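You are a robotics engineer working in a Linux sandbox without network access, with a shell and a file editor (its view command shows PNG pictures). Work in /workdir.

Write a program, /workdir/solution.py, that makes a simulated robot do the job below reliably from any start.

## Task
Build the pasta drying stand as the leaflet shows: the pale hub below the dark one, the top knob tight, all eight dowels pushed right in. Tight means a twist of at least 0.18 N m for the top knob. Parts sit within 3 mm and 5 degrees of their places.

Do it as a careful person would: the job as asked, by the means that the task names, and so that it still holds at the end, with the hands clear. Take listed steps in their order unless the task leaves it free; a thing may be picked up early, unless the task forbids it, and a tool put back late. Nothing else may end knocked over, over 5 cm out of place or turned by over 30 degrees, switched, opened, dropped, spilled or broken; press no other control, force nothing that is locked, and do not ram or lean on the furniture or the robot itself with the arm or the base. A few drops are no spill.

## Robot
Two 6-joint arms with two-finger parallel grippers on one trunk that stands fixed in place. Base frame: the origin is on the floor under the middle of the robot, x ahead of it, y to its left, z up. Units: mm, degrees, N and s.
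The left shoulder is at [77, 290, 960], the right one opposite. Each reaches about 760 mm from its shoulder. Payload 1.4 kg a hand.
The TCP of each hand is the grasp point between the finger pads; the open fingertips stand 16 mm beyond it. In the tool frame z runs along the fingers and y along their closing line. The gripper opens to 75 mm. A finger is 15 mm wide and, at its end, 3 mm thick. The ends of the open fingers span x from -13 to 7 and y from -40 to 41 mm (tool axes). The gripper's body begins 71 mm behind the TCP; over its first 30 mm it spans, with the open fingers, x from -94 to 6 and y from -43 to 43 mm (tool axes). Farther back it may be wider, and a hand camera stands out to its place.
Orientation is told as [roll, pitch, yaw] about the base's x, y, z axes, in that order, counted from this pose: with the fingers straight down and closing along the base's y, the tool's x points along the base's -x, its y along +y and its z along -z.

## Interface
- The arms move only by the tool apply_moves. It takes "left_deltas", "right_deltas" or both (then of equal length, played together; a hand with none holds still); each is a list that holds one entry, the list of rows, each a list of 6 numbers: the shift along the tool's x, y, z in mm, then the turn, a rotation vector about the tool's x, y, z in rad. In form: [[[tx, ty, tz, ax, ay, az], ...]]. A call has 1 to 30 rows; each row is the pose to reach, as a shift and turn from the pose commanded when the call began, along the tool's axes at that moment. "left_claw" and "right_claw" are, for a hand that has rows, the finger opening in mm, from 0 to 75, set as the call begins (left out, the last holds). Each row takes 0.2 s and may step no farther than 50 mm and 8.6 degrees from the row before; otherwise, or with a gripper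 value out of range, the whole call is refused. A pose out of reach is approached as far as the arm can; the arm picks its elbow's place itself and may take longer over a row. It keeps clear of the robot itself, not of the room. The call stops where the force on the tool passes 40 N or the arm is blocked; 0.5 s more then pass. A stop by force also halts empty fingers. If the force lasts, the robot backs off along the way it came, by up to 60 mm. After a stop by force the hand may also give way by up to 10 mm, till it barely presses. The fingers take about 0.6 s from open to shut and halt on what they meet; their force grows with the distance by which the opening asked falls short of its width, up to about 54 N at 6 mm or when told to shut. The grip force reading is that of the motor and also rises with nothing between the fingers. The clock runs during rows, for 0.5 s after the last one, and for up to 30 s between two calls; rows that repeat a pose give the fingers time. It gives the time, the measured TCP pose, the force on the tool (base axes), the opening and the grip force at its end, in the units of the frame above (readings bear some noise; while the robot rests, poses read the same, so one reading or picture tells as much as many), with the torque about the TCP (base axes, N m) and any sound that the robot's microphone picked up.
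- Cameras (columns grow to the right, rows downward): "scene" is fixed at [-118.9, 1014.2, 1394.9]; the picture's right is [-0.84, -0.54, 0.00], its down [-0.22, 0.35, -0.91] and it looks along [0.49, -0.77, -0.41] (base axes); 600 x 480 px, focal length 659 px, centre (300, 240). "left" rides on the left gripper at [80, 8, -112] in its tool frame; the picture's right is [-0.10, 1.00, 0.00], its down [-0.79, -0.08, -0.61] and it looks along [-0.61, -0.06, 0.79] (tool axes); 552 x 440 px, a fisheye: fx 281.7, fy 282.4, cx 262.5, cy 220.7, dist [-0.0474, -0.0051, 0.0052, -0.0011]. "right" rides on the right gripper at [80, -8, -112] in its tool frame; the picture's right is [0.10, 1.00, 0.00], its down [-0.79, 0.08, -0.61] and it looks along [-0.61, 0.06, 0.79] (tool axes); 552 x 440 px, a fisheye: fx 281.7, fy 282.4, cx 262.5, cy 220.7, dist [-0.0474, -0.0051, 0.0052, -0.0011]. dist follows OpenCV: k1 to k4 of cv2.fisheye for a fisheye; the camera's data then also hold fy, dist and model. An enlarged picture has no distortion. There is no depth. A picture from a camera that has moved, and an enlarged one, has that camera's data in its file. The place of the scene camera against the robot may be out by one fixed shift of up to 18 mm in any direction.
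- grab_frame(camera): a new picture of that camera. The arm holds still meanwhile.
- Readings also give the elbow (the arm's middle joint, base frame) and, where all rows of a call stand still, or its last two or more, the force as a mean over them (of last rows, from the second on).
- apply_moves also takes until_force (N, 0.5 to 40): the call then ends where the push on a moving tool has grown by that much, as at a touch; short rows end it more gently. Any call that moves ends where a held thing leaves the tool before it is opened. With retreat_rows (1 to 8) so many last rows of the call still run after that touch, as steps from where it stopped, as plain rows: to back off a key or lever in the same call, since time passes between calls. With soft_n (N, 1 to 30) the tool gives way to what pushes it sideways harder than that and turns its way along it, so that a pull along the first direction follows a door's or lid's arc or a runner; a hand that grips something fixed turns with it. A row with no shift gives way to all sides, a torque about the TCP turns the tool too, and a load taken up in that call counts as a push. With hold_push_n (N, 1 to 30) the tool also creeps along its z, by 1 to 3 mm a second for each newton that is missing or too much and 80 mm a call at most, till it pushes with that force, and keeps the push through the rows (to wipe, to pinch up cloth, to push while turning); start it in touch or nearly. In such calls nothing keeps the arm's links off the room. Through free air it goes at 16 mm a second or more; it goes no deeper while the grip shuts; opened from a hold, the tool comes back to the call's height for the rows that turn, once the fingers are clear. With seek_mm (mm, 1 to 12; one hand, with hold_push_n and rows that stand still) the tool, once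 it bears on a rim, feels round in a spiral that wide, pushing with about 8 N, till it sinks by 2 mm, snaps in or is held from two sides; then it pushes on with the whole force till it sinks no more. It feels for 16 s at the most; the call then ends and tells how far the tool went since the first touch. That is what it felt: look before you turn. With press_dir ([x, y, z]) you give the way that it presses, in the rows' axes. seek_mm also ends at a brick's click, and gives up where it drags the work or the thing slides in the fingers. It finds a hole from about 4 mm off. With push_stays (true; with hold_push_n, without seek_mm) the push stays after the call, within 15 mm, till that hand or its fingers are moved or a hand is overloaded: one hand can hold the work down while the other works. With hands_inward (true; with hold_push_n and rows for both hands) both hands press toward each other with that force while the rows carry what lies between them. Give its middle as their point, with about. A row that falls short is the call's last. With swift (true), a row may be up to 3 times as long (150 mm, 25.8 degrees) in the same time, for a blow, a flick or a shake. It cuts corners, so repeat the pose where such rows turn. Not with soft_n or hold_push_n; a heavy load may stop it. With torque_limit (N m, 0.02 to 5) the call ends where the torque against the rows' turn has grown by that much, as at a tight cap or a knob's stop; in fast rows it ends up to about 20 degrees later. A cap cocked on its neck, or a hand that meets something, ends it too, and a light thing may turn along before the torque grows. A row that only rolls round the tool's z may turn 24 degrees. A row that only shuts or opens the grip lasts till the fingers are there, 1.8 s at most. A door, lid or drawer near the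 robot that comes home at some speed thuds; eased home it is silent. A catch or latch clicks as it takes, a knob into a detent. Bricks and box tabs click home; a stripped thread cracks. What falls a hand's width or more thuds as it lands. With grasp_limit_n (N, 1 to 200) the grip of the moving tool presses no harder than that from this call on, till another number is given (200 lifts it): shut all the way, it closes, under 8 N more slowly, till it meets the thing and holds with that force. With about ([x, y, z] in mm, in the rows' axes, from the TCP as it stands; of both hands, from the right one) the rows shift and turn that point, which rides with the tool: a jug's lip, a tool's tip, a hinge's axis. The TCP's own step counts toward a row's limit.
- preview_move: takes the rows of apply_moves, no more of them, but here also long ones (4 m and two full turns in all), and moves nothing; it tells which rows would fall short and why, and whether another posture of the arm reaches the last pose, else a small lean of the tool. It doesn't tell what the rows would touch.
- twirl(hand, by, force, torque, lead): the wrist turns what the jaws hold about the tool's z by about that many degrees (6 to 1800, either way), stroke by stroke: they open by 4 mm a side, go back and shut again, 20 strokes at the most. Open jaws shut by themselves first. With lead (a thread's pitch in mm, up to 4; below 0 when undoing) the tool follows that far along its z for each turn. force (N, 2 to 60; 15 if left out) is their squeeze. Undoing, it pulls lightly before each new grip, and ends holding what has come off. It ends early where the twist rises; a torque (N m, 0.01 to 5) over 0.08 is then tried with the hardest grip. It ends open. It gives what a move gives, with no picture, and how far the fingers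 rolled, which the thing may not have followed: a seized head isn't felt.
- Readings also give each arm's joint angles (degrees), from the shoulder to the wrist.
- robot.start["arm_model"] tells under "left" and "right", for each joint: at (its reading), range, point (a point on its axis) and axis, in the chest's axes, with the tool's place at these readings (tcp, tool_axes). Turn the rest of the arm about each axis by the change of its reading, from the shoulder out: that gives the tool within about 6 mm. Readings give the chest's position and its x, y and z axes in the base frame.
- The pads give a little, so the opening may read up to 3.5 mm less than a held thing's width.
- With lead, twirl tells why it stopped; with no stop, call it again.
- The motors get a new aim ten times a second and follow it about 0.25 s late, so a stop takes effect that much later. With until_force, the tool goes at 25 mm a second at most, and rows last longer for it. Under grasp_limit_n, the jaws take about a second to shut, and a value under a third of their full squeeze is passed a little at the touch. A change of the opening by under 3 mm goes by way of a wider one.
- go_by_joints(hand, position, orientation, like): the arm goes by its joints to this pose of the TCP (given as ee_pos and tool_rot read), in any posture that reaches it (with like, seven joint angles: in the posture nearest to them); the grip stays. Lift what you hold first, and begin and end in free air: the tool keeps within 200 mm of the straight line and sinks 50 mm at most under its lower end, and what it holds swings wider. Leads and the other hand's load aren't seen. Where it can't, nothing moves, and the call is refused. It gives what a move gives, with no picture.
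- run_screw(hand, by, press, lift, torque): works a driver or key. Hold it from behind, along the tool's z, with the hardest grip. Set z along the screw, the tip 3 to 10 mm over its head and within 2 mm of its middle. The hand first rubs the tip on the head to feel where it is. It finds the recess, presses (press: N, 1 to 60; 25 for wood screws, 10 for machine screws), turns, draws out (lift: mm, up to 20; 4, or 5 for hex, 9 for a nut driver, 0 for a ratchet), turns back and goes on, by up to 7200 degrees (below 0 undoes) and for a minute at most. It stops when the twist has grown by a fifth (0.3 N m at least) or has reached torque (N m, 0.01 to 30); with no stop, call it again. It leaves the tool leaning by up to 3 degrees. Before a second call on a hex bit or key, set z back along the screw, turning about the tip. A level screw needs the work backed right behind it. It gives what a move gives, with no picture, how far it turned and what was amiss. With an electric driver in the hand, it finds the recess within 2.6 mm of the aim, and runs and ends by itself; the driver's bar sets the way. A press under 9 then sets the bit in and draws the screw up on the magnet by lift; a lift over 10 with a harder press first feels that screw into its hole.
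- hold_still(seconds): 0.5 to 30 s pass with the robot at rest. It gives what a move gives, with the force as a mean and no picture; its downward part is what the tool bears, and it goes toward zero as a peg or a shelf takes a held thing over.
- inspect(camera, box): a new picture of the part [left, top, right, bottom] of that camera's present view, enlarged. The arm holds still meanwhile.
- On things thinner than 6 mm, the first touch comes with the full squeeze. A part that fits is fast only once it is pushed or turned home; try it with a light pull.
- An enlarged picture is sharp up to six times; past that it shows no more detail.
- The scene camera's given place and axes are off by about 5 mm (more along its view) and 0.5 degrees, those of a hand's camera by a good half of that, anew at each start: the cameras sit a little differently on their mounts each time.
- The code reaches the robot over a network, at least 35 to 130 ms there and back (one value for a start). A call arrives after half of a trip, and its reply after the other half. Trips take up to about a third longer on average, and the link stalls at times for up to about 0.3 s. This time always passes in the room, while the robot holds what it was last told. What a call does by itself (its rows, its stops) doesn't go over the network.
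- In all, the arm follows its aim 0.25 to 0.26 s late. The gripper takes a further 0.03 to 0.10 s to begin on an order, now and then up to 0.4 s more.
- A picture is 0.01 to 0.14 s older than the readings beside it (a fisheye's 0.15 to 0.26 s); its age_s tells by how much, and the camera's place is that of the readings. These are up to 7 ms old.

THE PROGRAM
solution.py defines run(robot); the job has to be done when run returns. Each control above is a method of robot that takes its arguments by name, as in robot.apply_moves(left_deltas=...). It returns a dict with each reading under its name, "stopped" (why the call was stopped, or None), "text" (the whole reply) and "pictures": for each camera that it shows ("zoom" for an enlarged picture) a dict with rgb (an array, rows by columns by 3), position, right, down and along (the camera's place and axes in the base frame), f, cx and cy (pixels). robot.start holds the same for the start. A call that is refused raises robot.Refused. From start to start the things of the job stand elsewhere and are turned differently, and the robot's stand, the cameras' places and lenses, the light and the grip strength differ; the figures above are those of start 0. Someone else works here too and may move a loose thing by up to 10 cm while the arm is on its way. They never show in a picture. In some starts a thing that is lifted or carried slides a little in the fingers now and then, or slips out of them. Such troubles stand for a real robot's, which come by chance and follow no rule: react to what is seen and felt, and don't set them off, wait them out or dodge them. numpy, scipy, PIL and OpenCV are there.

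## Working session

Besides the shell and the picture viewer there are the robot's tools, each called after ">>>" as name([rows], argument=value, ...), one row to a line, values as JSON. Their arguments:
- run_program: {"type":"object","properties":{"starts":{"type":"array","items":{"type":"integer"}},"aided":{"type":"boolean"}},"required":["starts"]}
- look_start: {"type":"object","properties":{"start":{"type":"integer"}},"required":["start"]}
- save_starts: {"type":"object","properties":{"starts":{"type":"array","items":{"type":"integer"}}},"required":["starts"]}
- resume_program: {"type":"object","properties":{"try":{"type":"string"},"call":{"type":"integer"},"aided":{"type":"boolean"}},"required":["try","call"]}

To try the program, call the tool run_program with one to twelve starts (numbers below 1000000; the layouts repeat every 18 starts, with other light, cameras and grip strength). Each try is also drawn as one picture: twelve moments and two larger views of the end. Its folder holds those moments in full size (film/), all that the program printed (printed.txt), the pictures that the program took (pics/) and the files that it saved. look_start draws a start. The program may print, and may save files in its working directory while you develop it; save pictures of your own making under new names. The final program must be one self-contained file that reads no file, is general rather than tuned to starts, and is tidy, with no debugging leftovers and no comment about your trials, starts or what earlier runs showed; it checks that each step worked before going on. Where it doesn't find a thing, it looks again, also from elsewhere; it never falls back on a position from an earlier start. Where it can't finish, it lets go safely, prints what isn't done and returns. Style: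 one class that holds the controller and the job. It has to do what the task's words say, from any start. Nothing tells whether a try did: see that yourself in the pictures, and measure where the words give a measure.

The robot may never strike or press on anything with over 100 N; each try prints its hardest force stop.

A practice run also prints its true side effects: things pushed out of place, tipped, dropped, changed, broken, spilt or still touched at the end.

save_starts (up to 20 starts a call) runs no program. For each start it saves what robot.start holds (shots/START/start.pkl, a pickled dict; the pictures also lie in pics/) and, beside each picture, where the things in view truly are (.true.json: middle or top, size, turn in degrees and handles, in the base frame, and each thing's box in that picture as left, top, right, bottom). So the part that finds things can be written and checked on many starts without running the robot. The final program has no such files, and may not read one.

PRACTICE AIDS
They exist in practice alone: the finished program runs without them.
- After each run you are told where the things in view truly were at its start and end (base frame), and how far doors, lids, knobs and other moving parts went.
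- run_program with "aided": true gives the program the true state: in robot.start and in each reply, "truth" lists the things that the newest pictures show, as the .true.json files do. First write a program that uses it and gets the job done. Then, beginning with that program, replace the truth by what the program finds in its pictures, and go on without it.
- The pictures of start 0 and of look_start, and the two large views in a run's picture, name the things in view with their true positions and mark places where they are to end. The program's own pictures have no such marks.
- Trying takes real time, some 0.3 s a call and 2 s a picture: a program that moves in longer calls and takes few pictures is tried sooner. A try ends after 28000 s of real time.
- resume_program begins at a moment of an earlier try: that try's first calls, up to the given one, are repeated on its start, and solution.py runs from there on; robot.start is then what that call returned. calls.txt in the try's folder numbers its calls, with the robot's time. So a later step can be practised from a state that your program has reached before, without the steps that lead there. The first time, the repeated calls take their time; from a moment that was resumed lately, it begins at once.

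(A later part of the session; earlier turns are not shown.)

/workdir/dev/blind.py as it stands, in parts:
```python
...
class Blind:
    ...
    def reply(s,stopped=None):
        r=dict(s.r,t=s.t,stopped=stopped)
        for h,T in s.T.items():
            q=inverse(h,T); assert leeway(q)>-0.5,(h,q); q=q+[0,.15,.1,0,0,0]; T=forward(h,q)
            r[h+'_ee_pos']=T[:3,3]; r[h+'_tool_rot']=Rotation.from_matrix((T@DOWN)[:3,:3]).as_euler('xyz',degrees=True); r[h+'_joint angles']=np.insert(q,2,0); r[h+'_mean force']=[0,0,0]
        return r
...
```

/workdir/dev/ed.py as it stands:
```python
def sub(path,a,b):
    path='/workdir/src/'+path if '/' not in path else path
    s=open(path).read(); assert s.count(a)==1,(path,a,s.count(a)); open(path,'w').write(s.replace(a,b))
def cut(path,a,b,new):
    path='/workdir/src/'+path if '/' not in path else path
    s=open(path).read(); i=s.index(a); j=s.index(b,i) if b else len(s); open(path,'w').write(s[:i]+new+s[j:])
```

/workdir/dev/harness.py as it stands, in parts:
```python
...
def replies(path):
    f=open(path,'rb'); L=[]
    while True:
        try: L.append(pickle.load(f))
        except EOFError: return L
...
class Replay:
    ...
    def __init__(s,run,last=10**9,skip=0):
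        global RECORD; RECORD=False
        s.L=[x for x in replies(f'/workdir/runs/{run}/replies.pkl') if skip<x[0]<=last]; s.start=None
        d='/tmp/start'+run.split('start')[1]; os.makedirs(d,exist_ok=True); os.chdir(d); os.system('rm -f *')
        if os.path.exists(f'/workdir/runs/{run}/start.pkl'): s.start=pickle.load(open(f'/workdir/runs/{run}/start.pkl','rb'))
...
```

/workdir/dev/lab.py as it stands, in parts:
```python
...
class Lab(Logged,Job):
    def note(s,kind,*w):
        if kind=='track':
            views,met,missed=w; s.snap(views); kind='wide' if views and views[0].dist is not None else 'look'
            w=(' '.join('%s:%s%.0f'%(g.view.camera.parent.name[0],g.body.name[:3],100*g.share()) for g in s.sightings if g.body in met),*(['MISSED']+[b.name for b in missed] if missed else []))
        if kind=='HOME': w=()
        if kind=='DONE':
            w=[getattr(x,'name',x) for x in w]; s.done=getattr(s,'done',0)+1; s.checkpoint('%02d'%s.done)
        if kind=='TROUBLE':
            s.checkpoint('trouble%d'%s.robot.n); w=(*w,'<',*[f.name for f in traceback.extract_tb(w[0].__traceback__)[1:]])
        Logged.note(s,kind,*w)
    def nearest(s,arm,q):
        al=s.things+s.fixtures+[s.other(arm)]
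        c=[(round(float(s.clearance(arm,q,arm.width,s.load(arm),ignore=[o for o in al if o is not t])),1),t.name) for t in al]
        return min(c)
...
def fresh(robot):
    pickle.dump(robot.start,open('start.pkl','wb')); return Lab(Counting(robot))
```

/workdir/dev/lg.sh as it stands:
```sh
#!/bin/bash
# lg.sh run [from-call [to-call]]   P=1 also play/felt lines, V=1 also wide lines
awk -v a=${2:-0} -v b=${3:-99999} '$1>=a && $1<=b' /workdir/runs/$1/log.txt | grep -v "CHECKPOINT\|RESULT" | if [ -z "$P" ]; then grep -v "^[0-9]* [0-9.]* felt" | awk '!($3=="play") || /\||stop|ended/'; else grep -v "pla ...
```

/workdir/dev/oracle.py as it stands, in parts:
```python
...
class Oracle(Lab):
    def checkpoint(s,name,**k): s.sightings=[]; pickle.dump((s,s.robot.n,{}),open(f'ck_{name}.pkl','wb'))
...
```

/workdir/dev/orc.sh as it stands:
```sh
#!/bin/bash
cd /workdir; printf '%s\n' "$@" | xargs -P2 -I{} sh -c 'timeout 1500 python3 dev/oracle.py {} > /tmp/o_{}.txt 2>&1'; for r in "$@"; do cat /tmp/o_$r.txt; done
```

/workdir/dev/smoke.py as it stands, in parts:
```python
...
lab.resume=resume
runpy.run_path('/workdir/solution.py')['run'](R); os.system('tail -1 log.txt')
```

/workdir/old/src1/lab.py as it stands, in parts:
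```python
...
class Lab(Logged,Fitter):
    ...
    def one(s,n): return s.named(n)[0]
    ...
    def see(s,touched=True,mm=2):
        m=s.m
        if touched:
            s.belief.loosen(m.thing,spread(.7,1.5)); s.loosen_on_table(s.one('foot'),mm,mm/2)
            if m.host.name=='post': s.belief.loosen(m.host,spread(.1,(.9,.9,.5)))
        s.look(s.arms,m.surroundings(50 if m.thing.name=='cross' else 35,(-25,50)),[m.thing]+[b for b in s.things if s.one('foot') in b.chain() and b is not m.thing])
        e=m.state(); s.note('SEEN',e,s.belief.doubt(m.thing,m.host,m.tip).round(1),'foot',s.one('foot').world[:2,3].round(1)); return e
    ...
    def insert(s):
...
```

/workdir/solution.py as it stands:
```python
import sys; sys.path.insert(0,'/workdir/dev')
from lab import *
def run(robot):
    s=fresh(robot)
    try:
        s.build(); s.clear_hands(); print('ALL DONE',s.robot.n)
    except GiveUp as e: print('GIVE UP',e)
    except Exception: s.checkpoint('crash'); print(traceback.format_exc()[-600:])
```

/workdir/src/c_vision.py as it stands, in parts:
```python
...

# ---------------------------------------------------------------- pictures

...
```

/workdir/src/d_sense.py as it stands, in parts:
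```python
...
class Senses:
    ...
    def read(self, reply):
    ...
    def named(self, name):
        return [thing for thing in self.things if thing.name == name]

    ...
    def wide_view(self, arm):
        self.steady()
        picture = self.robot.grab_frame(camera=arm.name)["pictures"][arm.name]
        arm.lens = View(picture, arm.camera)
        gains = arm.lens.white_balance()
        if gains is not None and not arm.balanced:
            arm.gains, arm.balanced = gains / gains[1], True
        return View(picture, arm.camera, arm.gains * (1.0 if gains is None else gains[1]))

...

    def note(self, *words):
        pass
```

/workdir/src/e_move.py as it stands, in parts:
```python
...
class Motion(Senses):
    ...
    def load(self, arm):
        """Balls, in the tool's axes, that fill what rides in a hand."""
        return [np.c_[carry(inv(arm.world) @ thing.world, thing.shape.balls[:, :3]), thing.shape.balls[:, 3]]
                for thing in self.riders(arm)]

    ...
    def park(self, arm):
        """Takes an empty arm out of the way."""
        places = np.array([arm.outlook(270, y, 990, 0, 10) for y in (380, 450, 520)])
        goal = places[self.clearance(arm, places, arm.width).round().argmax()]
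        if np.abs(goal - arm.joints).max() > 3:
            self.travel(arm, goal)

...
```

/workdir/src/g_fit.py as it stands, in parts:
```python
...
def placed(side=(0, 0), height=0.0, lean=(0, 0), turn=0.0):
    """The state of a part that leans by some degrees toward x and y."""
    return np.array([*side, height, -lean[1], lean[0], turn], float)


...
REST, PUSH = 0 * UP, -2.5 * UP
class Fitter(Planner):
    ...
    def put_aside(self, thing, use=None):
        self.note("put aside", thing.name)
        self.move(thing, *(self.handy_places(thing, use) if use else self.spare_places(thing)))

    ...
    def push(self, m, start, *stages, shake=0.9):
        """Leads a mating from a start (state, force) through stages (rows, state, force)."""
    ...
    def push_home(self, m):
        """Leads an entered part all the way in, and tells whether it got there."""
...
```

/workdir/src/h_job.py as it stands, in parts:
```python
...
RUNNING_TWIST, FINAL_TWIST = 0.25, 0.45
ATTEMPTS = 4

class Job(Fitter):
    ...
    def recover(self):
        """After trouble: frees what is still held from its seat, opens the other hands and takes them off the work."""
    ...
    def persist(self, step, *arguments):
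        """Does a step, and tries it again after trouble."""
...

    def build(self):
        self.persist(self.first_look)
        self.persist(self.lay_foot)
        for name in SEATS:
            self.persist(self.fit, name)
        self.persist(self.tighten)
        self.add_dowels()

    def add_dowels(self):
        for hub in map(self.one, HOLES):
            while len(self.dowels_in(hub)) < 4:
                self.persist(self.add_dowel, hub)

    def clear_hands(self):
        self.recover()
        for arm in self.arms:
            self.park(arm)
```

```bash
cd /workdir && cat dev/ed.py && PYTHONPATH=dev python3 - <<'E'
from ed import *
cut('src/h_job.py','    def build(self):','@@END@@' if False else '    def add_dowels(self):','''    def build(self):
        self.persist(self.first_look)
        self.persist(self.lay_foot)
        for name in SEATS:
            self.persist(self.fit, name)
        self.persist(self.tighten)
        self.add_dowels()

''')
s=open('src/h_job.py').read()
s=s[:s.index('    def clear_hands(self):')]+'''    def clear_hands(self):
        """Puts down what is still held, and takes both hands away from the work."""
        self.recover()
        for arm in self.arms:
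            if arm.held:
                self.put_aside(arm.held)
        for arm in self.arms:
            self.park(arm)

    def undone(self):
        """What is left of the job."""
        left = [f"the {name} is not fitted" for name in SEATS if not (self.one(name) and self.one(name).parent in self.named(SEATS[name][0]))]
        left += [] if self.tight else ["the knob is not tight"]
        counts = {hub: sum(dowel.parent in self.named(hub) for dowel in self.named("dowel")) for hub in HOLES}
        return left + [f"the {hub} hub lacks {4 - count} of its dowels" for hub, count in counts.items() if count < 4]

    def run(self):
        for task in (self.build, lambda: self.persist(self.clear_hands)):
            try:
                task()
            except GiveUp as reason:
                print(f"Giving up: {reason}.")
        print("Not done: " + "; ".join(self.undone()) + "." if self.undone() else "The stand is built.")
'''
open('src/h_job.py','w').write(s)
E
cat > build.py <<'E'
"""joins src/*.py into one file with one job class. usage: build.py [target]"""
import re,sys,glob,ast
head,body=[],[]
for path in sorted(glob.glob('/workdir/src/[a-h]_*.py')):
    s=open(path).read()
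    s=re.sub(r'^from [a-h]_\w+ import \*\n','',s,flags=re.M)
    m=re.search(r'^class (Senses|Motion|Planner|Fitter|Job)\b.*:\n',s,flags=re.M)
    if m: s,b=s[:m.start()],s[m.end():]; body.append(b.strip('\n'))
    head.append(s.strip('\n'))
b='\n\n'.join(body)
b=b.replace('    def note(self, *words):\n        pass\n\n','')
b=re.sub(r'^ *self\.note\(.*\)\n','',b+'\n',flags=re.M)
out='\n\n\n'.join(head)+'\n\n\nclass Job:\n    """Holds the robot and what is known of the scene, and builds the stand."""\n\n'+b+'\n\ndef run(robot):\n    Job(robot).run()\n'
assert 'note(' not in out
ast.parse(out)
open(sys.argv[1] if len(sys.argv)>1 else '/workdir/solution.py','w').write(out)
print(len(out.splitlines()),'lines, longest',max(map(len,out.splitlines())))
E
python3 build.py /tmp/sol.py; python3 -m pyflakes /tmp/sol.py 2>&1 | head; python3 -c "
import sys; sys.path.insert(0,'/tmp'); import sol; print(sol.Job)"; nproc; free -g | head -2
```

```text
def sub(path,a,b):
    path='/workdir/src/'+path if '/' not in path else path
    s=open(path).read(); assert s.count(a)==1,(path,a,s.count(a)); open(path,'w').write(s.replace(a,b))
def cut(path,a,b,new):
    path='/workdir/src/'+path if '/' not in path else path
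    s=open(path).read(); i=s.index(a); j=s.index(b,i) if b else len(s); open(path,'w').write(s[:i]+new+s[j:])
2310 lines, longest 143
python3.13: No module named pyflakes
<class 'sol.Job'>
2
               total        used        free      shared  buff/cache   available
Mem:               3           0           2           0           1           3
```

```bash
cd /workdir && cp -r src old/src4 && PYTHONPATH=dev python3 - <<'E'
from ed import *
sub('/workdir/dev/lab.py',"""            w=[getattr(x,'name',x) for x in w];""","""            w=[getattr(x,'name',x) for x in w]+['cpu %.0f'%time.process_time(),time.strftime('%H:%M')];""")
sub('/workdir/dev/lab.py',"""        if kind=='HOME': w=()
""","""        if kind=='HOME':
            m=w[0]; w=(); s.homes=getattr(s,'homes',0)+1
            if s.homes in getattr(s,'pulls',()): s.pull_test(m)
""")
sub('/workdir/dev/lab.py',"""    def nearest(""","""    def pull_test(s,m):
        end=placed(height=-m.depth); out=placed(height=5-m.depth)
        s.push(m,(end,REST),(4,out,-PUSH),(3,out,-PUSH)); s.note('PULLED',s.see(m)[2],s.reply[m.arm.name+'_wrist_force']); s.push_home(m)
    def nearest(""")
E
cat > solution.py <<'E'
import sys; sys.path.insert(0,'/workdir/dev')
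from lab import *
def run(robot):
    s=fresh(robot); s.pulls=(1,5)
    try: s.run(); print('calls',s.robot.n)
    except Exception: s.checkpoint('crash'); print(traceback.format_exc()[-600:])
E
sed -i 's/^ATTEMPTS = 4/ATTEMPTS = 5/' src/h_job.py
N=3 dev/orc.sh 034_start2
```

```text
== 034_start2 ok calls 1110 t 1264 cpu 63
cross left 1.9|post None inf|put aside post|post right 1.9|rod right 0.9|pale right 1.6|spacer left 1.8|dark right 1.6|disc right 3.8|knob right 1.3|
```

>>> run_program(starts=[10,11,12,15], aided=true)

```text
start 10: the program ran to its end; ended at 2509 s after 1900 calls; force stops 0; side effects: tree arm is still touched; picture: runs/035_start10/film.png
truly, at the start (base frame, mm): drilled foot bar middle [485.0, -80.0, 755.0], turned 8.0 degrees; cross bar middle [579.0, 78.0, 755.0], turned 175.0 degrees; post middle [401.0, -236.0, 753.0], turned -89.0 degrees; lifting rod middle [458.0, -413.0, 818.0], turned 165.0 degrees; pale hub middle [248.0, -351.0, 754.0], turned -64.0 degrees; dowel middle [252.0, 272.0, 757.0], turned -154.0 degrees; dowel middle [289.0, 290.0, 757.0], turned -154.0 degrees; dowel middle [327.0, 308.0, 757.0], turned -154.0 degrees; dowel middle [365.0, 326.0, 757.0], turned -154.0 degrees; dark hub middle [379.0, -319.0, 754.0], turned -98.0 degrees; dowel middle [403.0, 344.0, 757.0], turned -154.0 degrees; dowel middle [441.0, 362.0, 757.0], turned -154.0 degrees; dowel middle [479.0, 381.0, 757.0], turned -154.0 degrees; dowel middle [517.0, 399.0, 757.0], turned -154.0 degrees; spacer middle [545.0, -324.0, 760.0], turned 136.0 degrees; cover disc middle [356.0, -409.0, 745.0], turned 67.0 degrees
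truly, at the end (base frame, mm): drilled foot bar middle [348.0, -43.0, 755.0], turned 168.0 degrees; cross bar middle [348.0, -43.0, 755.0], turned -102.0 degrees; post middle [348.0, -43.0, 894.0], turned 166.0 degrees; lifting rod middle [246.0, -21.0, 815.0], turned 33.0 degrees; pale hub middle [348.0, -43.0, 944.0], turned 76.0 degrees; dowel middle [398.0, -124.0, 938.0], turned -170.0 degrees; dowel middle [270.0, -94.0, 939.0], turned 104.0 degrees; dowel middle [430.0, 2.0, 939.0], turned 121.0 degrees; dowel middle [301.0, 38.0, 939.0], turned -130.0 degrees; dark hub middle [348.0, -44.0, 1012.0], turned 166.0 degrees; dowel middle [375.0, 46.0, 1007.0], turned -178.0 degrees; dowel middle [236.0, -12.0, 1011.0], turned -104.0 degrees; dowel middle [479.0, 380.0, 757.0], turned -154.0 degrees; dowel middle [517.0, 398.0, 757.0], turned -154.0 degrees; spacer middle [348.0, -43.0, 978.0], turned -14.0 degrees; cover disc middle [348.0, -43.0, 1031.0], turned -14.0 degrees
Trouble: the dark cannot be made out
Trouble: the dark cannot be made out
Trouble: the dowel does not go in
Trouble: the dowel does not go in
Trouble: the dowel does not go in
Trouble: the dowel does not go in
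Trouble: the dowel does not go in
Trouble: the dowel does not go in
Trouble: the dowel does not go in
Trouble: the dowel does not go in
Trouble: the dowel does not go in
Trouble: the dowel does not go in
Giving up: the dowel does not go in.
Trouble: the dowel cannot be moved
Trouble: the dowel cannot be moved
Trouble: the dowel cannot be moved
Trouble: the dowel cannot be moved
Trouble: the dowel cannot be moved
Giving up: the dowel cannot be moved.
Not done: the dark hub lacks 3 of its dowels.
calls 1900

start 11: the program ran to its end; ended at 1578 s after 1225 calls; force stops 0; side effects: none; picture: runs/035_start11/film.png
truly, at the start (base frame, mm): drilled foot bar middle [476.0, 99.0, 755.0], turned -59.0 degrees; cross bar middle [595.0, 278.0, 755.0], turned 174.0 degrees; post middle [503.0, -106.0, 753.0], turned -76.0 degrees; lifting rod middle [570.0, -278.0, 818.0], turned 179.0 degrees; pale hub middle [375.0, -232.0, 754.0], turned -169.0 degrees; dowel middle [376.0, 415.0, 757.0], turned 179.0 degrees; dowel middle [418.0, 414.0, 757.0], turned 179.0 degrees; dowel middle [460.0, 414.0, 757.0], turned 179.0 degrees; dowel middle [502.0, 414.0, 757.0], turned 179.0 degrees; dark hub middle [479.0, -227.0, 754.0], turned 8.0 degrees; dowel middle [544.0, 413.0, 757.0], turned 179.0 degrees; dowel middle [586.0, 413.0, 757.0], turned 179.0 degrees; dowel middle [628.0, 412.0, 757.0], turned 179.0 degrees; dowel middle [670.0, 412.0, 757.0], turned 179.0 degrees; spacer middle [543.0, -355.0, 760.0], turned -16.0 degrees; cover disc middle [667.0, -256.0, 745.0], turned 36.0 degrees
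truly, at the end (base frame, mm): drilled foot bar middle [390.0, 7.0, 755.0], turned -119.0 degrees; cross bar middle [390.0, 7.0, 755.0], turned 151.0 degrees; post middle [390.0, 7.0, 894.0], turned -29.0 degrees; lifting rod middle [339.0, -85.0, 815.0], turned -118.0 degrees; pale hub middle [390.0, 7.0, 944.0], turned -119.0 degrees; dowel middle [424.0, 220.0, 745.0], turned 60.0 degrees; dowel middle [419.0, 414.0, 757.0], turned 179.0 degrees; dowel middle [461.0, 414.0, 757.0], turned 179.0 degrees; dowel middle [503.0, 414.0, 757.0], turned 179.0 degrees; dark hub middle [390.0, 7.0, 1012.0], turned 61.0 degrees; dowel middle [545.0, 413.0, 757.0], turned 179.0 degrees; dowel middle [587.0, 413.0, 757.0], turned 179.0 degrees; dowel middle [629.0, 412.0, 757.0], turned 179.0 degrees; dowel middle [671.0, 412.0, 757.0], turned 179.0 degrees; spacer middle [390.0, 7.0, 978.0], turned -29.0 degrees; cover disc middle [390.0, 7.0, 1031.0], turned 60.0 degrees
Trouble: the dowel does not go in
Trouble: the dowel does not go in
Trouble: the dowel does not go in
Trouble: the dowel does not go in
Trouble: the dowel does not go in
Giving up: the dowel does not go in.
Not done: the pale hub lacks 4 of its dowels; the dark hub lacks 4 of its dowels.
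calls 1225

start 12: the program ran to its end; ended at 2626 s after 1963 calls; force stops 0; side effects: tree arm is still touched; picture: runs/035_start12/film.png
truly, at the start (base frame, mm): drilled foot bar middle [645.0, 80.0, 755.0], turned -166.0 degrees; cross bar middle [510.0, 205.0, 755.0], turned -9.0 degrees; post middle [513.0, -182.0, 753.0], turned -92.0 degrees; lifting rod middle [569.0, -326.0, 818.0], turned -141.0 degrees; pale hub middle [335.0, -289.0, 754.0], turned 106.0 degrees; dowel middle [334.0, 366.0, 757.0], turned -179.0 degrees; dowel middle [376.0, 366.0, 757.0], turned -179.0 degrees; dowel middle [418.0, 367.0, 757.0], turned -179.0 degrees; dowel middle [460.0, 367.0, 757.0], turned -179.0 degrees; dark hub middle [463.0, -268.0, 754.0], turned -96.0 degrees; dowel middle [502.0, 368.0, 757.0], turned -179.0 degrees; dowel middle [544.0, 368.0, 757.0], turned -179.0 degrees; dowel middle [586.0, 368.0, 757.0], turned -179.0 degrees; dowel middle [628.0, 369.0, 757.0], turned -179.0 degrees; spacer middle [408.0, 81.0, 760.0], turned -166.0 degrees; cover disc middle [537.0, -53.0, 745.0], turned -101.0 degrees
truly, at the end (base frame, mm): drilled foot bar middle [362.0, -14.0, 755.0], turned -111.0 degrees; cross bar middle [362.0, -14.0, 755.0], turned -21.0 degrees; post middle [362.0, -14.0, 894.0], turned 69.0 degrees; lifting rod middle [324.0, -112.0, 815.0], turned 38.0 degrees; pale hub middle [362.0, -14.0, 944.0], turned -21.0 degrees; dowel middle [277.0, -56.0, 938.0], turned 95.0 degrees; dowel middle [402.0, -99.0, 938.0], turned -176.0 degrees; dowel middle [449.0, 23.0, 939.0], turned -87.0 degrees; dowel middle [325.0, 72.0, 939.0], turned 3.0 degrees; dark hub middle [362.0, -14.0, 1012.0],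 turned 68.0 degrees; dowel middle [400.0, 72.0, 1007.0], turned -27.0 degrees; dowel middle [253.0, 31.0, 1021.0], turned -111.0 degrees; dowel middle [588.0, 368.0, 757.0], turned -179.0 degrees; dowel middle [630.0, 369.0, 757.0], turned -179.0 degrees; spacer middle [362.0, -14.0, 978.0], turned -21.0 degrees; cover disc middle [362.0, -14.0, 1031.0], turned -22.0 degrees
Trouble: the pale lies otherwise than it did
Trouble: the pale cannot be made out
Trouble: stopped in row 5 (right hand): the held thing left the tool; the commanded pose is now the measured one
Trouble: the stand has moved
Trouble: out of reach
Trouble: out of reach
Trouble: out of reach
Trouble: out of reach
Trouble: out of reach
Trouble: the dowel does not go in
Trouble: the dowel does not go in
Trouble: the dowel does not go in
Trouble: the dowel does not go in
Trouble: the dowel does not go in
Giving up: the dowel does not go in.
Trouble: the dowel cannot be moved
Trouble: the dowel cannot be moved
Trouble: the dowel cannot be moved
Trouble: the dowel cannot be moved
Trouble: the dowel cannot be moved
Giving up: the dowel cannot be moved.
Not done: the dark hub lacks 3 of its dowels.
calls 1963

start 15: the program ran to its end; ended at 2026 s after 1521 calls; force stops 0; side effects: tree arm is still touched; picture: runs/035_start15/film.png
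truly, at the start (base frame, mm): drilled foot bar middle [364.0, -76.0, 755.0], turned -86.0 degrees; cross bar middle [518.0, -54.0, 755.0], turned -96.0 degrees; post middle [413.0, -257.0, 753.0], turned -95.0 degrees; lifting rod middle [573.0, -334.0, 818.0], turned 142.0 degrees; pale hub middle [293.0, -365.0, 754.0], turned -10.0 degrees; dowel middle [421.0, 171.0, 757.0], turned -167.0 degrees; dowel middle [462.0, 180.0, 757.0], turned -167.0 degrees; dowel middle [503.0, 189.0, 757.0], turned -167.0 degrees; dowel middle [544.0, 198.0, 757.0], turned -167.0 degrees; dark hub middle [401.0, -361.0, 754.0], turned -43.0 degrees; dowel middle [585.0, 208.0, 757.0], turned -167.0 degrees; dowel middle [626.0, 217.0, 757.0], turned -167.0 degrees; dowel middle [667.0, 226.0, 757.0], turned -167.0 degrees; dowel middle [708.0, 235.0, 757.0], turned -167.0 degrees; spacer middle [655.0, -258.0, 760.0], turned 47.0 degrees; cover disc middle [522.0, -492.0, 745.0], turned 34.0 degrees
truly, at the end (base frame, mm): drilled foot bar middle [386.0, -118.0, 755.0], turned -21.0 degrees; cross bar middle [386.0, -118.0, 755.0], turned -111.0 degrees; post middle [386.0, -118.0, 894.0], turned 67.0 degrees; lifting rod middle [484.0, -156.0, 815.0], turned -125.0 degrees; pale hub middle [386.0, -118.0, 944.0], turned -113.0 degrees; dowel middle [296.0, -156.0, 936.0], turned -38.0 degrees; dowel middle [421.0, -205.0, 939.0], turned 42.0 degrees; dowel middle [473.0, -84.0, 939.0], turned 114.0 degrees; dowel middle [351.0, -31.0, 939.0], turned -156.0 degrees; dark hub middle [386.0, -118.0, 1012.0], turned 157.0 degrees; dowel middle [425.0, -33.0, 1007.0], turned 156.0 degrees; dowel middle [472.0, -156.0, 1007.0], turned -120.0 degrees; dowel middle [276.0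, -71.0, 1018.0], turned -114.0 degrees; dowel middle [710.0, 235.0, 757.0], turned -167.0 degrees; spacer middle [386.0, -118.0, 978.0], turned 157.0 degrees; cover disc middle [386.0, -118.0, 1031.0], turned 67.0 degrees
Trouble: the dowel does not go in
Trouble: the dowel does not go in
Trouble: the dowel does not go in
Trouble: the dowel does not go in
Trouble: the dowel does not go in
Giving up: the dowel does not go in.
Trouble: the dowel cannot be moved
Trouble: the dowel cannot be moved
Trouble: the dowel cannot be moved
Trouble: the dowel cannot be moved
Trouble: the dowel cannot be moved
Giving up: the dowel cannot be moved.
Not done: the dark hub lacks 2 of its dowels.
calls 1521
```

```bash
cd /workdir; for k in 10 11 12 15; do echo == $k; grep -a "DONE\|TROUBLE\|PULLED" runs/035_start$k/log.txt | sed 's/  */ /g; s/ < run persist//; s/DONE //; s/add_dowel/d/' | cut -d' ' -f1,3- | cut -c1-90 | tr '\n' '|'; echo; done
```

```text
== 10
62 first_look cpu 15 22:19|89 lay_foot cpu 45 22:21|151 fit cross cpu 51 22:23|200 fit post cpu 58 22:24|267 fit rod cpu 68 22:27|323 fit pale cpu 73 22:29|385 fit spacer cpu 80 22:32|443 TROUBLE the dark cannot be made out < fit push_home see|485 TROUBLE the dark cannot be made out < fit push_home see|529 fit dark cpu 98 22:38|586 fit disc cpu 105 22:40|625 fit knob cpu 111 22:41|726 tighten cpu 116 22:50|814 TROUBLE the dowel does not go in < d|855 PULLED -10.896961857341253 [0.4, -1.4, 1.4]|870 d pale cpu 144 22:58|949 TROUBLE the dowel does not go in < d|1020 TROUBLE the dowel does not go in < d|1101 TROUBLE the dowel does not go in < d|1175 TROUBLE the dowel does not go in < d|1222 d pale cpu 217 23:17|1281 d pale cpu 230 23:21|1336 d pale cpu 243 23:25|1414 PULLED -10.35154010240808 [0.2, -0.9, 1.5]|1433 d dark cpu 269 23:31|1537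 TROUBLE the dowel does not go in < d|1628 TROUBLE the dowel does not go in < d|1704 TROUBLE the dowel does not go in < d|1809 TROUBLE the dowel does not go in < d|1896 TROUBLE the dowel does not go in < d|1900 TROUBLE the dowel cannot be moved < clear_hands put_aside move|1900 TROUBLE the dowel cannot be moved < clear_hands put_aside move|1900 TROUBLE the dowel cannot be moved < clear_hands put_aside move|1900 TROUBLE the dowel cannot be moved < clear_hands put_aside move|1900 TROUBLE the dowel cannot be moved < clear_hands put_aside move|
== 11
84 first_look cpu 21 22:20|114 lay_foot cpu 50 22:22|181 fit cross cpu 57 22:23|233 fit post cpu 63 22:25|284 fit rod cpu 70 22:27|339 fit pale cpu 75 22:29|399 fit spacer cpu 82 22:32|458 fit dark cpu 88 22:35|518 fit disc cpu 94 22:36|557 fit knob cpu 99 22:38|658 tighten cpu 103 22:45|767 TROUBLE the dowel does not go in < d|885 TROUBLE the dowel does not go in < d|998 TROUBLE the dowel does not go in < d|1103 TROUBLE the dowel does not go in < d|1207 TROUBLE the dowel does not go in < d|1225 clear_hands cpu 184 23:13|
== 12
58 first_look cpu 15 22:19|87 lay_foot cpu 43 22:21|149 fit cross cpu 50 22:23|204 fit post cpu 58 22:25|257 fit rod cpu 69 22:27|263 TROUBLE the pale lies otherwise than it did < fit pick|316 TROUBLE the pale cannot be made out < fit enter see|363 fit pale cpu 82 22:32|421 fit spacer cpu 89 22:34|476 fit dark cpu 94 22:37|495 TROUBLE stopped in row 5 (right hand): the held thing left the tool; the commanded pos|563 fit disc cpu 104 22:40|663 fit knob cpu 121 22:42|668 TROUBLE the stand has moved < tighten hold_foot|775 tighten cpu 130 22:53|818 TROUBLE out of reach < d push_home push press play|868 PULLED -10.626242394879029 [1.1, -1.1, 1.2]|899 d pale cpu 148 23:00|953 TROUBLE out of reach < d push_home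 push press play|990 TROUBLE out of reach < d push_home push press play|1067 TROUBLE out of reach < d push_home push press play|1154 d pale cpu 200 23:15|1203 TROUBLE out of reach < d push_home push press play|1256 d pale cpu 217 23:20|1313 d pale cpu 230 23:24|1407 PULLED -9.000729071056028 [-1.0, -0.9, 0.9]|1421 d dark cpu 253 23:31|1531 TROUBLE the dowel does not go in < d|1648 TROUBLE the dowel does not go in < d|1750 TROUBLE the dowel does not go in < d|1862 TROUBLE the dowel does not go in < d|1959 TROUBLE the dowel does not go in < d|1963 TROUBLE the dowel cannot be moved < clear_hands put_aside move|1963 TROUBLE the dowel cannot be moved < clear_hands put_aside move|1963 TROUBLE the dowel cannot be moved < clear_hands put_aside move|1963 TROUBLE the dowel cannot be moved < clear_hands put_aside move|1963 TROUBLE the dowel cannot be moved < clear_hands put_aside move|
== 15
96 first_look cpu 30 22:21|124 lay_foot cpu 35 22:21|179 fit cross cpu 41 22:23|230 fit post cpu 49 22:25|282 fit rod cpu 57 22:26|340 fit pale cpu 64 22:29|401 fit spacer cpu 71 22:32|461 fit dark cpu 78 22:34|521 fit disc cpu 86 22:36|560 fit knob cpu 92 22:38|661 tighten cpu 97 22:46|709 PULLED -10.32994655384367 [1.1, -2.1, 1.8]|741 d pale cpu 110 22:49|794 d pale cpu 120 22:52|842 d pale cpu 131 22:54|909 d pale cpu 145 22:59|959 PULLED -9.816590545406868 [0.7, 0.6, 0.0]|973 d dark cpu 158 23:03|1018 d dark cpu 168 23:06|1152 TROUBLE the dowel does not go in < d|1258 TROUBLE the dowel does not go in < d|1347 TROUBLE the dowel does not go in < d|1429 TROUBLE the dowel does not go in < d|1517 TROUBLE the dowel does not go in < d|1521 TROUBLE the dowel cannot be moved < clear_hands put_aside move|1521 TROUBLE the dowel cannot be moved < clear_hands put_aside move|1521 TROUBLE the dowel cannot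 be moved < clear_hands put_aside move|1521 TROUBLE the dowel cannot be moved < clear_hands put_aside move|1521 TROUBLE the dowel cannot be moved < clear_hands put_aside move|
```

View /workdir/runs/035_start15/film.png

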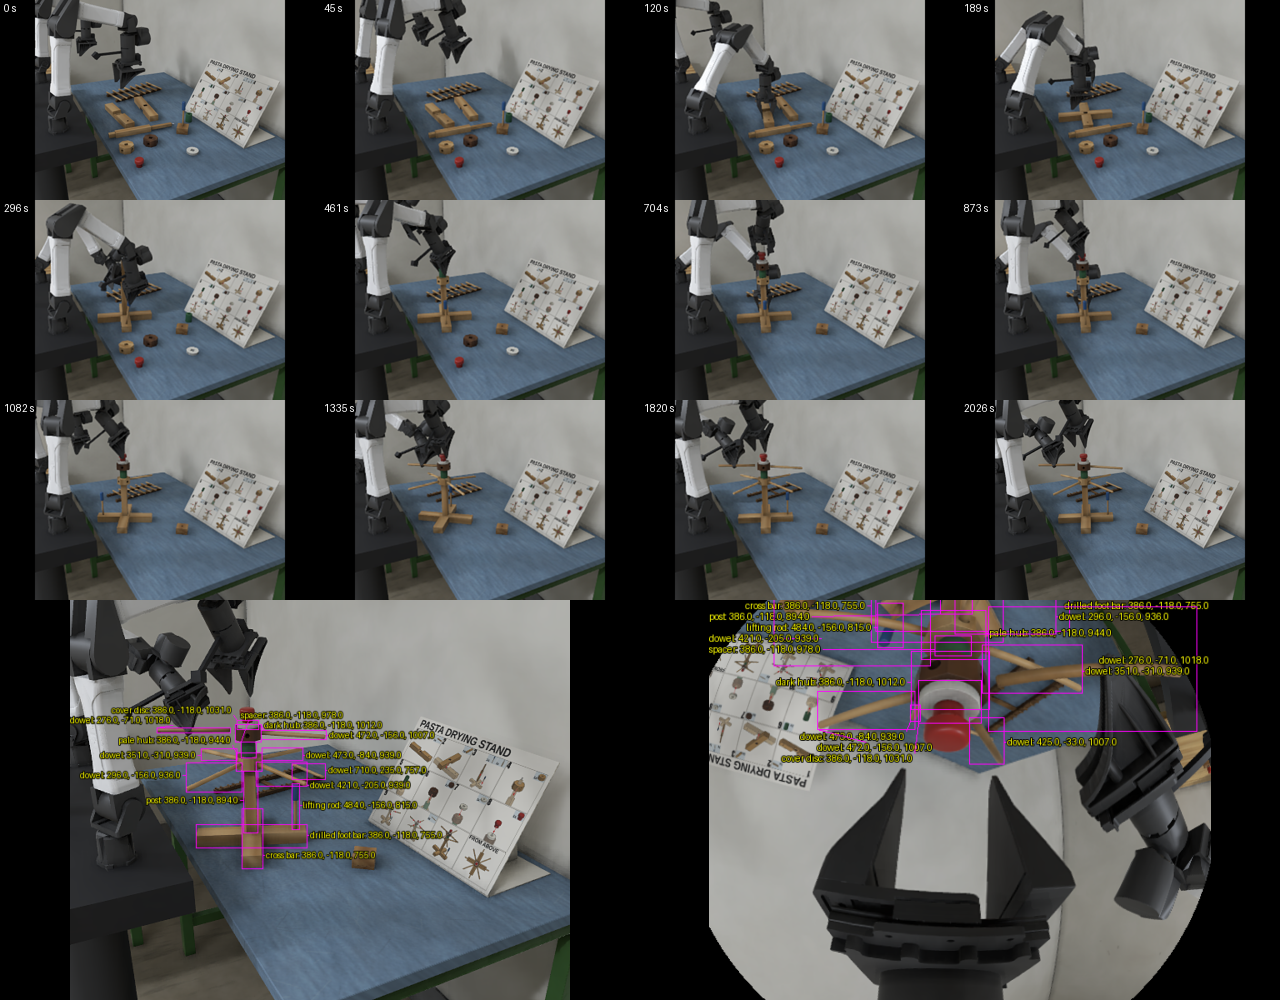

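```bash
cd /workdir && python3 - <<'E'
import json
T=json.load(open('shots/15/pics/000_scene.true.json')) if __import__('os').path.exists('shots/15/pics/000_scene.true.json') else None
print([t for t in (T if isinstance(T,list) else T.get('things',T)) if 'dowel' in t['name']][:1])
E
cat > dev/dw.py <<'E'
"""dw.py RUN from to: true radius/height of dowels against the hubs"""
from harness import *
run=sys.argv[1]; a,b=map(int,sys.argv[2:4]); last=None; hub={}
for n,k,kw,r in replies(f'/workdir/runs/{run}/replies.pkl'):
    T=r.get('truth') or []
    for t in T:
        if 'hub' in t['name']: hub[t['name']]=np.array(t['centre'])
    if a<=n<=b and k in('inspect','grab_frame'):
        o=[]
        for t in T:
            if t['name']=='dowel' and t['centre'][2]>900:
                h=min(hub.values(),key=lambda h:abs(h[2]-t['centre'][2])); d=np.array(t['centre'])-h
                o.append('r%.1f z%.1f a%.0f %s'%(np.hypot(*d[:2]),d[2],np.degrees(np.arctan2(d[1],d[0])),t.get('tilt','')))
        if o and o!=last: print(n,' | '.join(o)); last=o
E
python3 dev/dw.py 035_start15 690 800; P=1 dev/lg.sh 035_start15 696 745 | cut -c1-120
```

```text
[{'name': 'dowel', 'centre': [421.0, 171.0, 757.0], 'size': [10.0, 10.0, 160.0], 'yaw': -167.0, 'tilt': 90, 'foot_top_z': [751.0, 763.0], 'box': [171, 220, 208, 243]}]
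690 r116.7 z-1.0 a116 90
694 r111.8 z-1.0 a115 89
700 r91.7 z1.0 a115 90
706 r98.8 z1.0 a116 91
713 r93.0 z0.0 a115 90
715 r92.6 z0.0 a115 90
721 r92.6 z-4.0 a115 87
729 r93.5 z0.0 a115 90
737 r93.5 z-4.0 a115 86
748 r94.0 z-5.0 a17 86
755 r93.0 z-5.0 a17 86
764 r92.7 z-5.0 a16 86
767 r92.7 z-5.0 a16 86 | r139.6 z-3.0 a106 91
772 r92.7 z-5.0 a16 86 | r117.3 z-1.0 a107 90
777 r92.7 z-5.0 a16 86 | r113.2 z0.0 a107 90
783 r94.0 z-5.0 a17 86 | r91.8 z1.0 a106 91
790 r94.0 z-5.0 a17 86 | r92.0 z-4.0 a107 87
696 play l 9 F [0. 1. -2.] w 9.0 at [332.3 -6.6 950.] 
696 felt [-1.6 -0. -6.3 0.2 1.1 -0.4]
697 play l 7 F [-1. -0. -2.] w 9.0 at [336.7 -15.4 949.7] 
697 felt [-1.5 -0.3 -16.1 0.1 1.2 -0.4]
698 play l 9 F [-1. 0. -0.] w 9.0 at [336.8 -15.3 951.1] 
698 felt [-1.0 -0.8 -15.9 -0.0 0.0 -0.1]
703 look l:dow68 l:rod100 l:pos97 r:dow97 r:pal93 r:cro100 r:dar100 r:foo100 r:dis100 r:spa92 r:pos80
703 SEEN [-1.3 0.7 -17.0 -0.0 0.0 -0.1] foot [381.6 -111.6]
704 play l 7 F [2. -2. 2.] w 9.0 at [334.1 -8.9 951.2] 
704 felt [-0.3 -0.5 -9.2 -0.2 -0.6 -0.0]
709 look l:dow80 l:rod100 l:pos100 r:dow99 r:pal93 r:cro100 r:dar100 r:foo100 r:dis100 r:spa96 r:pos79
709 SEEN [-0.7 1.4 -10.3 -0.0 -0.5 -0.0] foot [381.8 -111.6]
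709 PULLED -10.3 [1.1, -2.1, 1.8]
710 play l 6 F [-2. 2. -2.] w 9.0 at [337.3 -16. 951.] 
710 felt [-2.3 0.8 -17.3 0.1 0.6 -0.2]
711 play l 9 F [-0. -1. 0.] w 9.0 at [337.7 -16.3 950.6] 
711 felt [-1.5 0.6 -17.8 0.1 0.3 -0.2]
716 look l:dow83 l:rod100 l:pos97 r:dow98 r:pal92 r:cro100 r:dar100 r:foo100 r:dis100 r:spa96 r:pos91
716 SEEN [-1.2 0.9 -17.1 0.1 0.2 -0.2] foot [382. -112.1]
716 HOME
717 play l 2 F [-1. 0. -0.] w 9.0 at [337.6 -16.4 950.4] 
718 play l 2 {'left_claw': 27.0} F [1. -1. -0.] w 26.7 at [336.9 -16.9 950.9] 
719 play l 4 F [1. -0. -1.] w 26.7 at [328.2 1.7 984.9] 
723 look l:dow100 l:pal97 l:cro100 l:rod98 l:foo100 l:spa94 l:pos100 r:dow93 r:pal93 r:cro100 r:dar97 r:foo100 r:dis100 
723 SEEN [-0.7 -0.3 -21.8 -0.2 3.2 -0.] foot [382.3 -111.8]
724 play l 5 F [1. 0. 1.] w 26.7 at [341.2 -19.3 948.] 
726 play l 1 {'left_claw': 0.0} F [0. -0. 1.] w 9.0 at [340. -21. 946.2] 
727 play l 9 F [1. -1. 0.] w 9.0 at [339.5 -20.2 950.5] 
727 felt [-1.1 0.2 -20.7 0.0 0.8 0.2]
732 look l:dow78 l:rod100 l:pos97 r:dow88 r:pal91 r:cro100 r:dar98 r:foo100 r:dis100 r:spa96 r:pos86
732 SEEN [-1.3 1.5 -21.1 0.5 0.5 0.3] foot [382.3 -111.9]
733 play l 2 F [1. 0. -1.] w 9.0 at [339.3 -20.6 950.3] 
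734 play l 2 {'left_claw': 27.0} F [0. -1. 1.] w 26.8 at [339.2 -20.8 950.1] 
735 play l 4 F [-2. 0. -1.] w 26.8 at [330.1 -0.6 985.6] 
740 look l:dow100 l:pal97 l:cro100 l:rod98 l:foo100 l:spa100 l:pos100 r:dow100 r:pal91 r:cro100 r:dar98 r:foo100 r:dis10
740 SEEN [-0.5 0.3 -16.0 -0.0 3.7 -0.0] foot [382.6 -111.9]
741 play r 2 F [-2. -1. 0.] w 32.1 at [382.9 -116. 1064.1] 
741 DONE add_dowel pale cpu 110 22:49
741 face [1.5 1.7 1.6 1.6 1.6 1.5 1.5 1.4 1.5 1.6 1.8 1.8 1.7 1.6 1.7 1.8 2.0 2.0 1.9 1.9 1.9 2.0 2.3 3.]
742 play l 13 F [2. 0. 2.] w 26.8 at [273.5 375.6 990.6] 
743 play r 12 {'right_claw': 52.0} F [1. 0. 1.] w 52.0 at [384.6 -118. 1063.2] 
744 play r 1 {'grasp_limit_n': 50.0, 'right_claw': 0.0} F [0. -0. 0.] w 31.9 at [384. -117.6 1063.2] 
745 play r 25 {'torque_limit': 0.4} F [-2. -3. 0.] w 31.9 at [380.6 -112.7 1063.4] 
745 stroke 100 False [0.0, -0.0, 0.1]
```

```bash
cd /workdir && python3 dev/dw.py 031_start3 700 800; python3 - <<'E'
import sys; sys.path.insert(0,'dev')
from harness import *
import collections
for run in ['031_start3','035_start10','035_start12','035_start15','035_start11']:
    c=collections.defaultdict(list)
    for n,k,kw,r in replies(f'/workdir/runs/{run}/replies.pkl'):
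        for l in r['text'].split('\n'):
            if re.search('sound|click|thud|crack|hear',l,re.I): c[l[:100]].append(n)
        if n==742: print({k:v for k,v in r.items() if k not in('pictures','truth','text') and not k.startswith(('left','right','chest'))})
    print(run,dict(c))
E
ls v | head -80 | tr '\n' ' '
```

```text
700 r138.7 z-1.0 a118 90
705 r113.4 z-1.0 a120 90
711 r110.3 z0.0 a121 91
715 r104.8 z0.0 a120 90
720 r96.7 z0.0 a120 91
725 r90.9 z0.0 a120 90
730 r91.8 z0.0 a119 90
732 r90.9 z0.0 a120 90
735 r91.8 z1.0 a119 90
{'stopped': None, '2.10 times; it has an f, cx and cy of its own': ''}
031_start3 {}
{'stopped': None, 't': 1131.4}
035_start10 {}
{'stopped': None, 't': 1088.2}
035_start12 {}
{'stopped': None, 't': 1069.8}
035_start15 {}
{'stopped': None, '4.00 times; it has an f, cx and cy of its own': ''}
035_start11 {}
a.jpg a.png leaf.png parts.png sc0.png sc1.png sc2.png 
```

View /workdir/v/leaf.png

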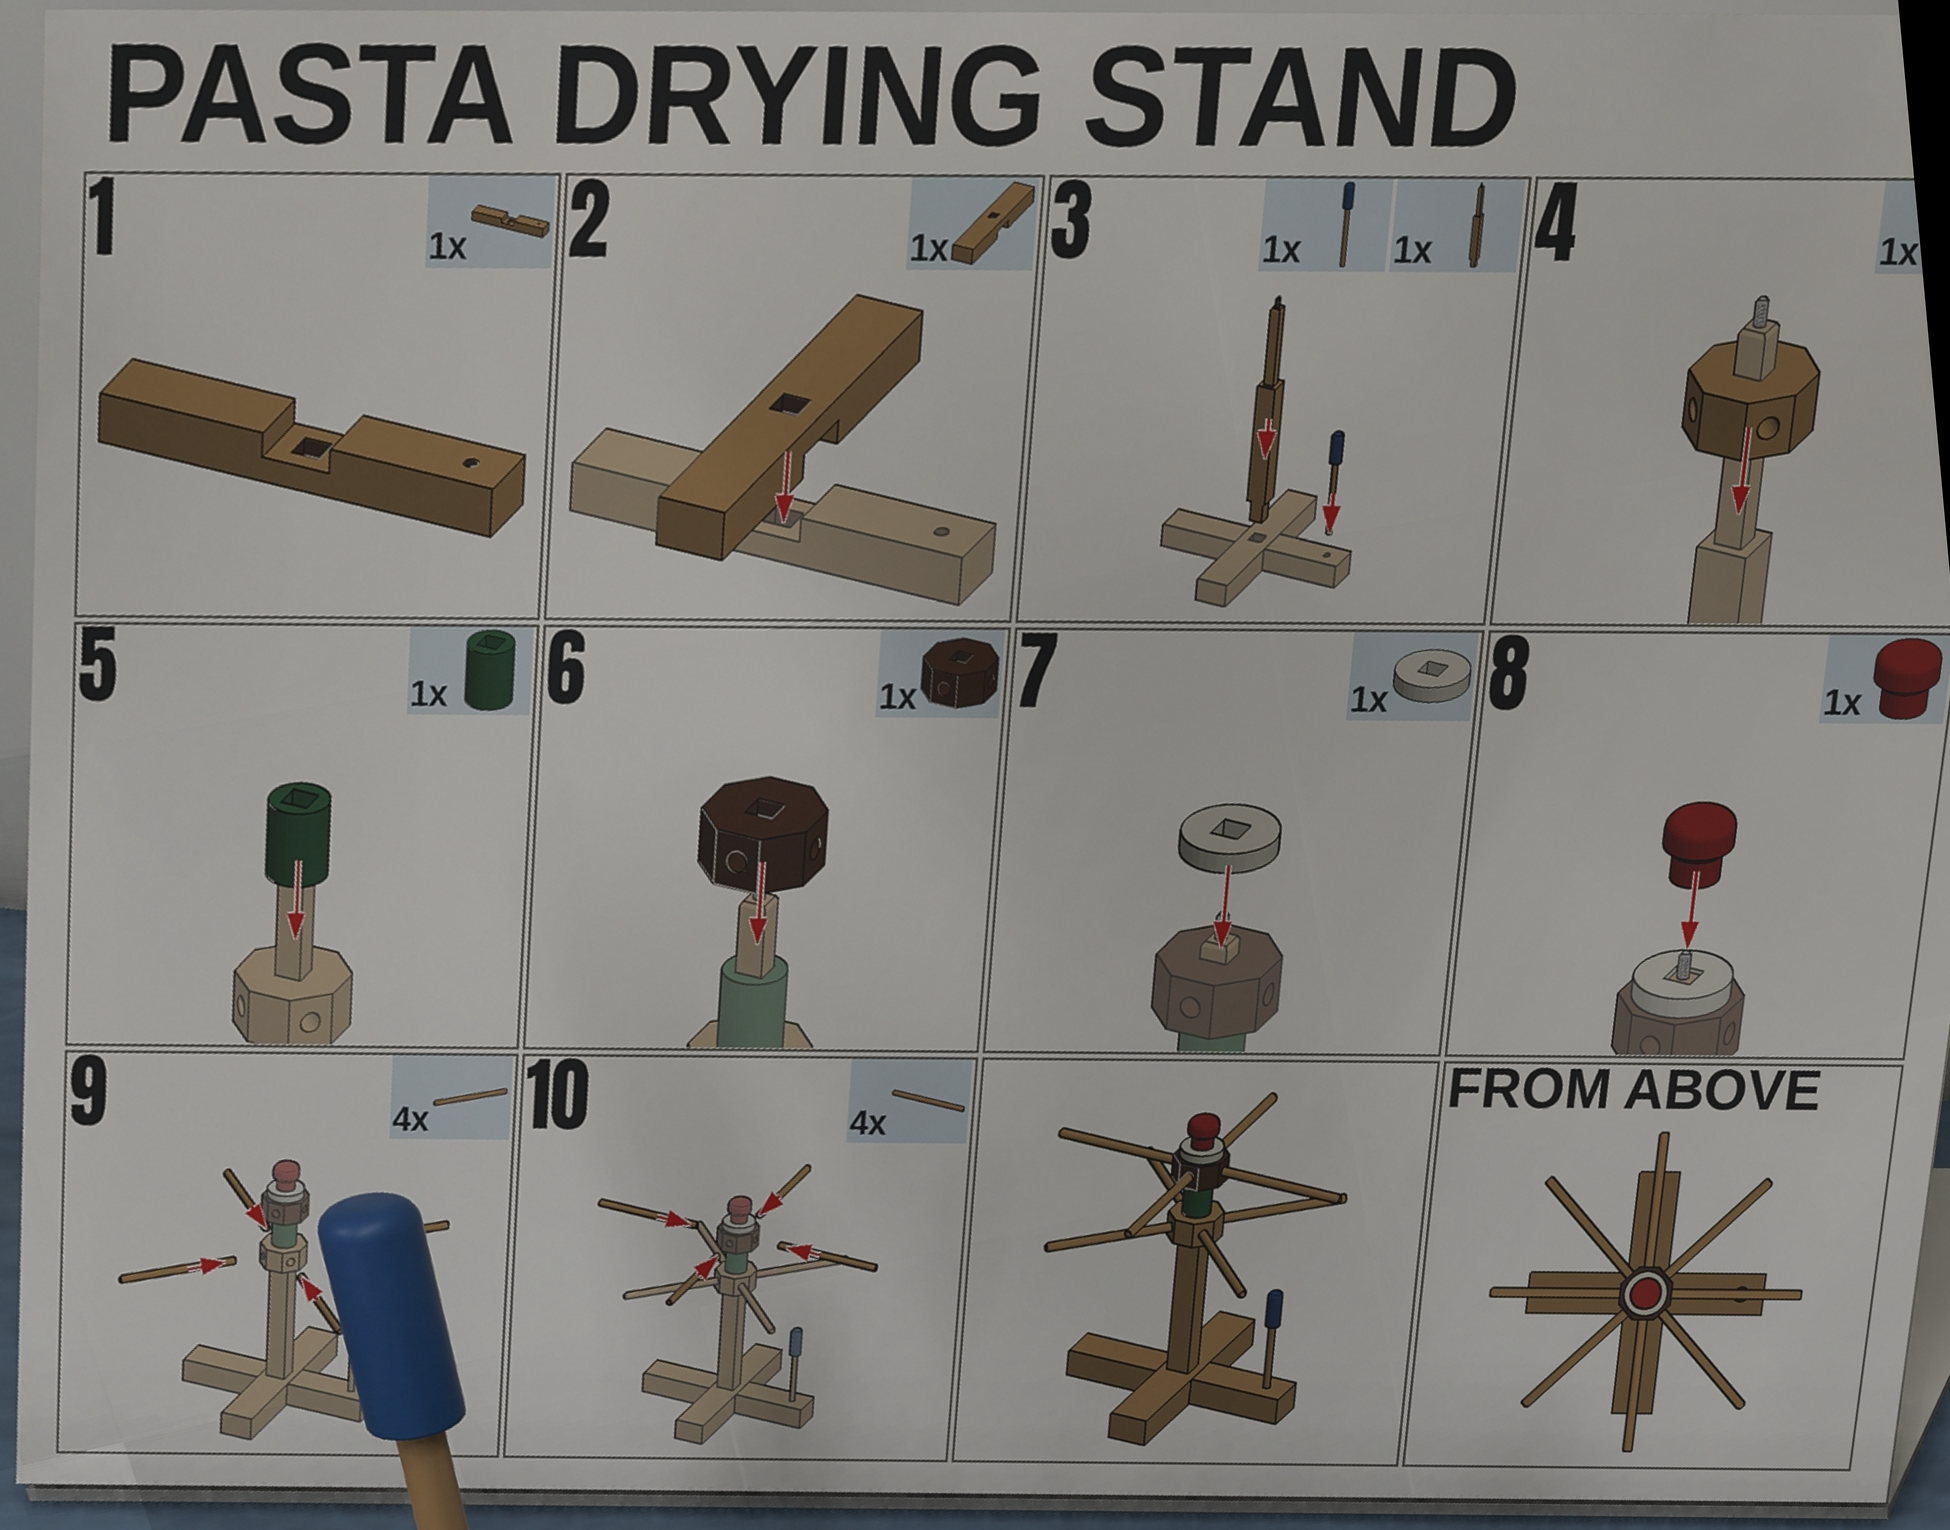

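```bash
cd /workdir && cat runs/031_start3/solution.py; sed -n '/FORCE\|742\|743/p' runs/031_start3/log.txt | tail -1 | cut -c1-500
```

```text
import sys; sys.path.insert(0,'/workdir/dev')
from lab import *
def run(robot):
    s,_=resume(robot,'030_start3/ck_t4.pkl'); R=s.right; L=s.left
    rack=Body('rack',shift(561,386,740)@rot('z',-5)); rack.shape=Shape('dark'); s.fixtures.append(rack)
    for y in (50,-50): rack.shape.solid(rectangle(324,16)+[0,y],0,16)
    s.relax(L); s.grip(L,68); s.withdraw(L)
    s.slide(R,s.knob_tool(0,36)); s.settle(R,s.knob_tool(0,36),within=1.5,rounds=2); s.grip(R,0,40)
    d=s.fetch_dowel(); m=s.aim_dowel(d,'pale'); m.brace=(R.joints,0.65)
    s.see(); s.checkpoint('dowel')
    at=d.local@m.tip
    s.slide(L,m.tools(placed(height=8))); s.settle(L,m.tools(placed(height=6)),at,1.5,2); s.see(False)
    s.settle(L,m.tools(placed(height=3)),at,1.0,3); s.see(False); s.checkpoint('near')
    aim=placed(height=-1); F=-2*UP
    s.push(m,(placed(height=3),0*UP),(3,aim,0*UP),(3,aim,F),(4,aim,F),shake=1.1); s.see()
    for f in (2.5,2.5,4,6,9,13):
        e=m.state(); aim=placed(height=e[2]-4); G=-f*UP
        s.push(m,(placed(height=e[2]),F),(4,aim,G),(4,aim,G),shake=1.0); F=G; s.note('FORCE',f); s.see(); 
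    s.push(m,(aim,F),(4,m.state(),0*UP),(1,m.state(),0*UP)); s.see(); s.checkpoint('pushed')
    e=m.state(); s.push(m,(e,0*UP),(3,e+placed(height=2),2*UP),(4,e+placed(height=2),2*UP)); s.see()
743 1049.8 play l 8  F [-4.  8. -4.] w 8.5 at [362.2 148.8 950.7]  | left hand out of reach, approached as far as the arm can: row 5 (row 5: the arm would meet the other arm; short by 9.0 mm and 1.0 degrees)
```

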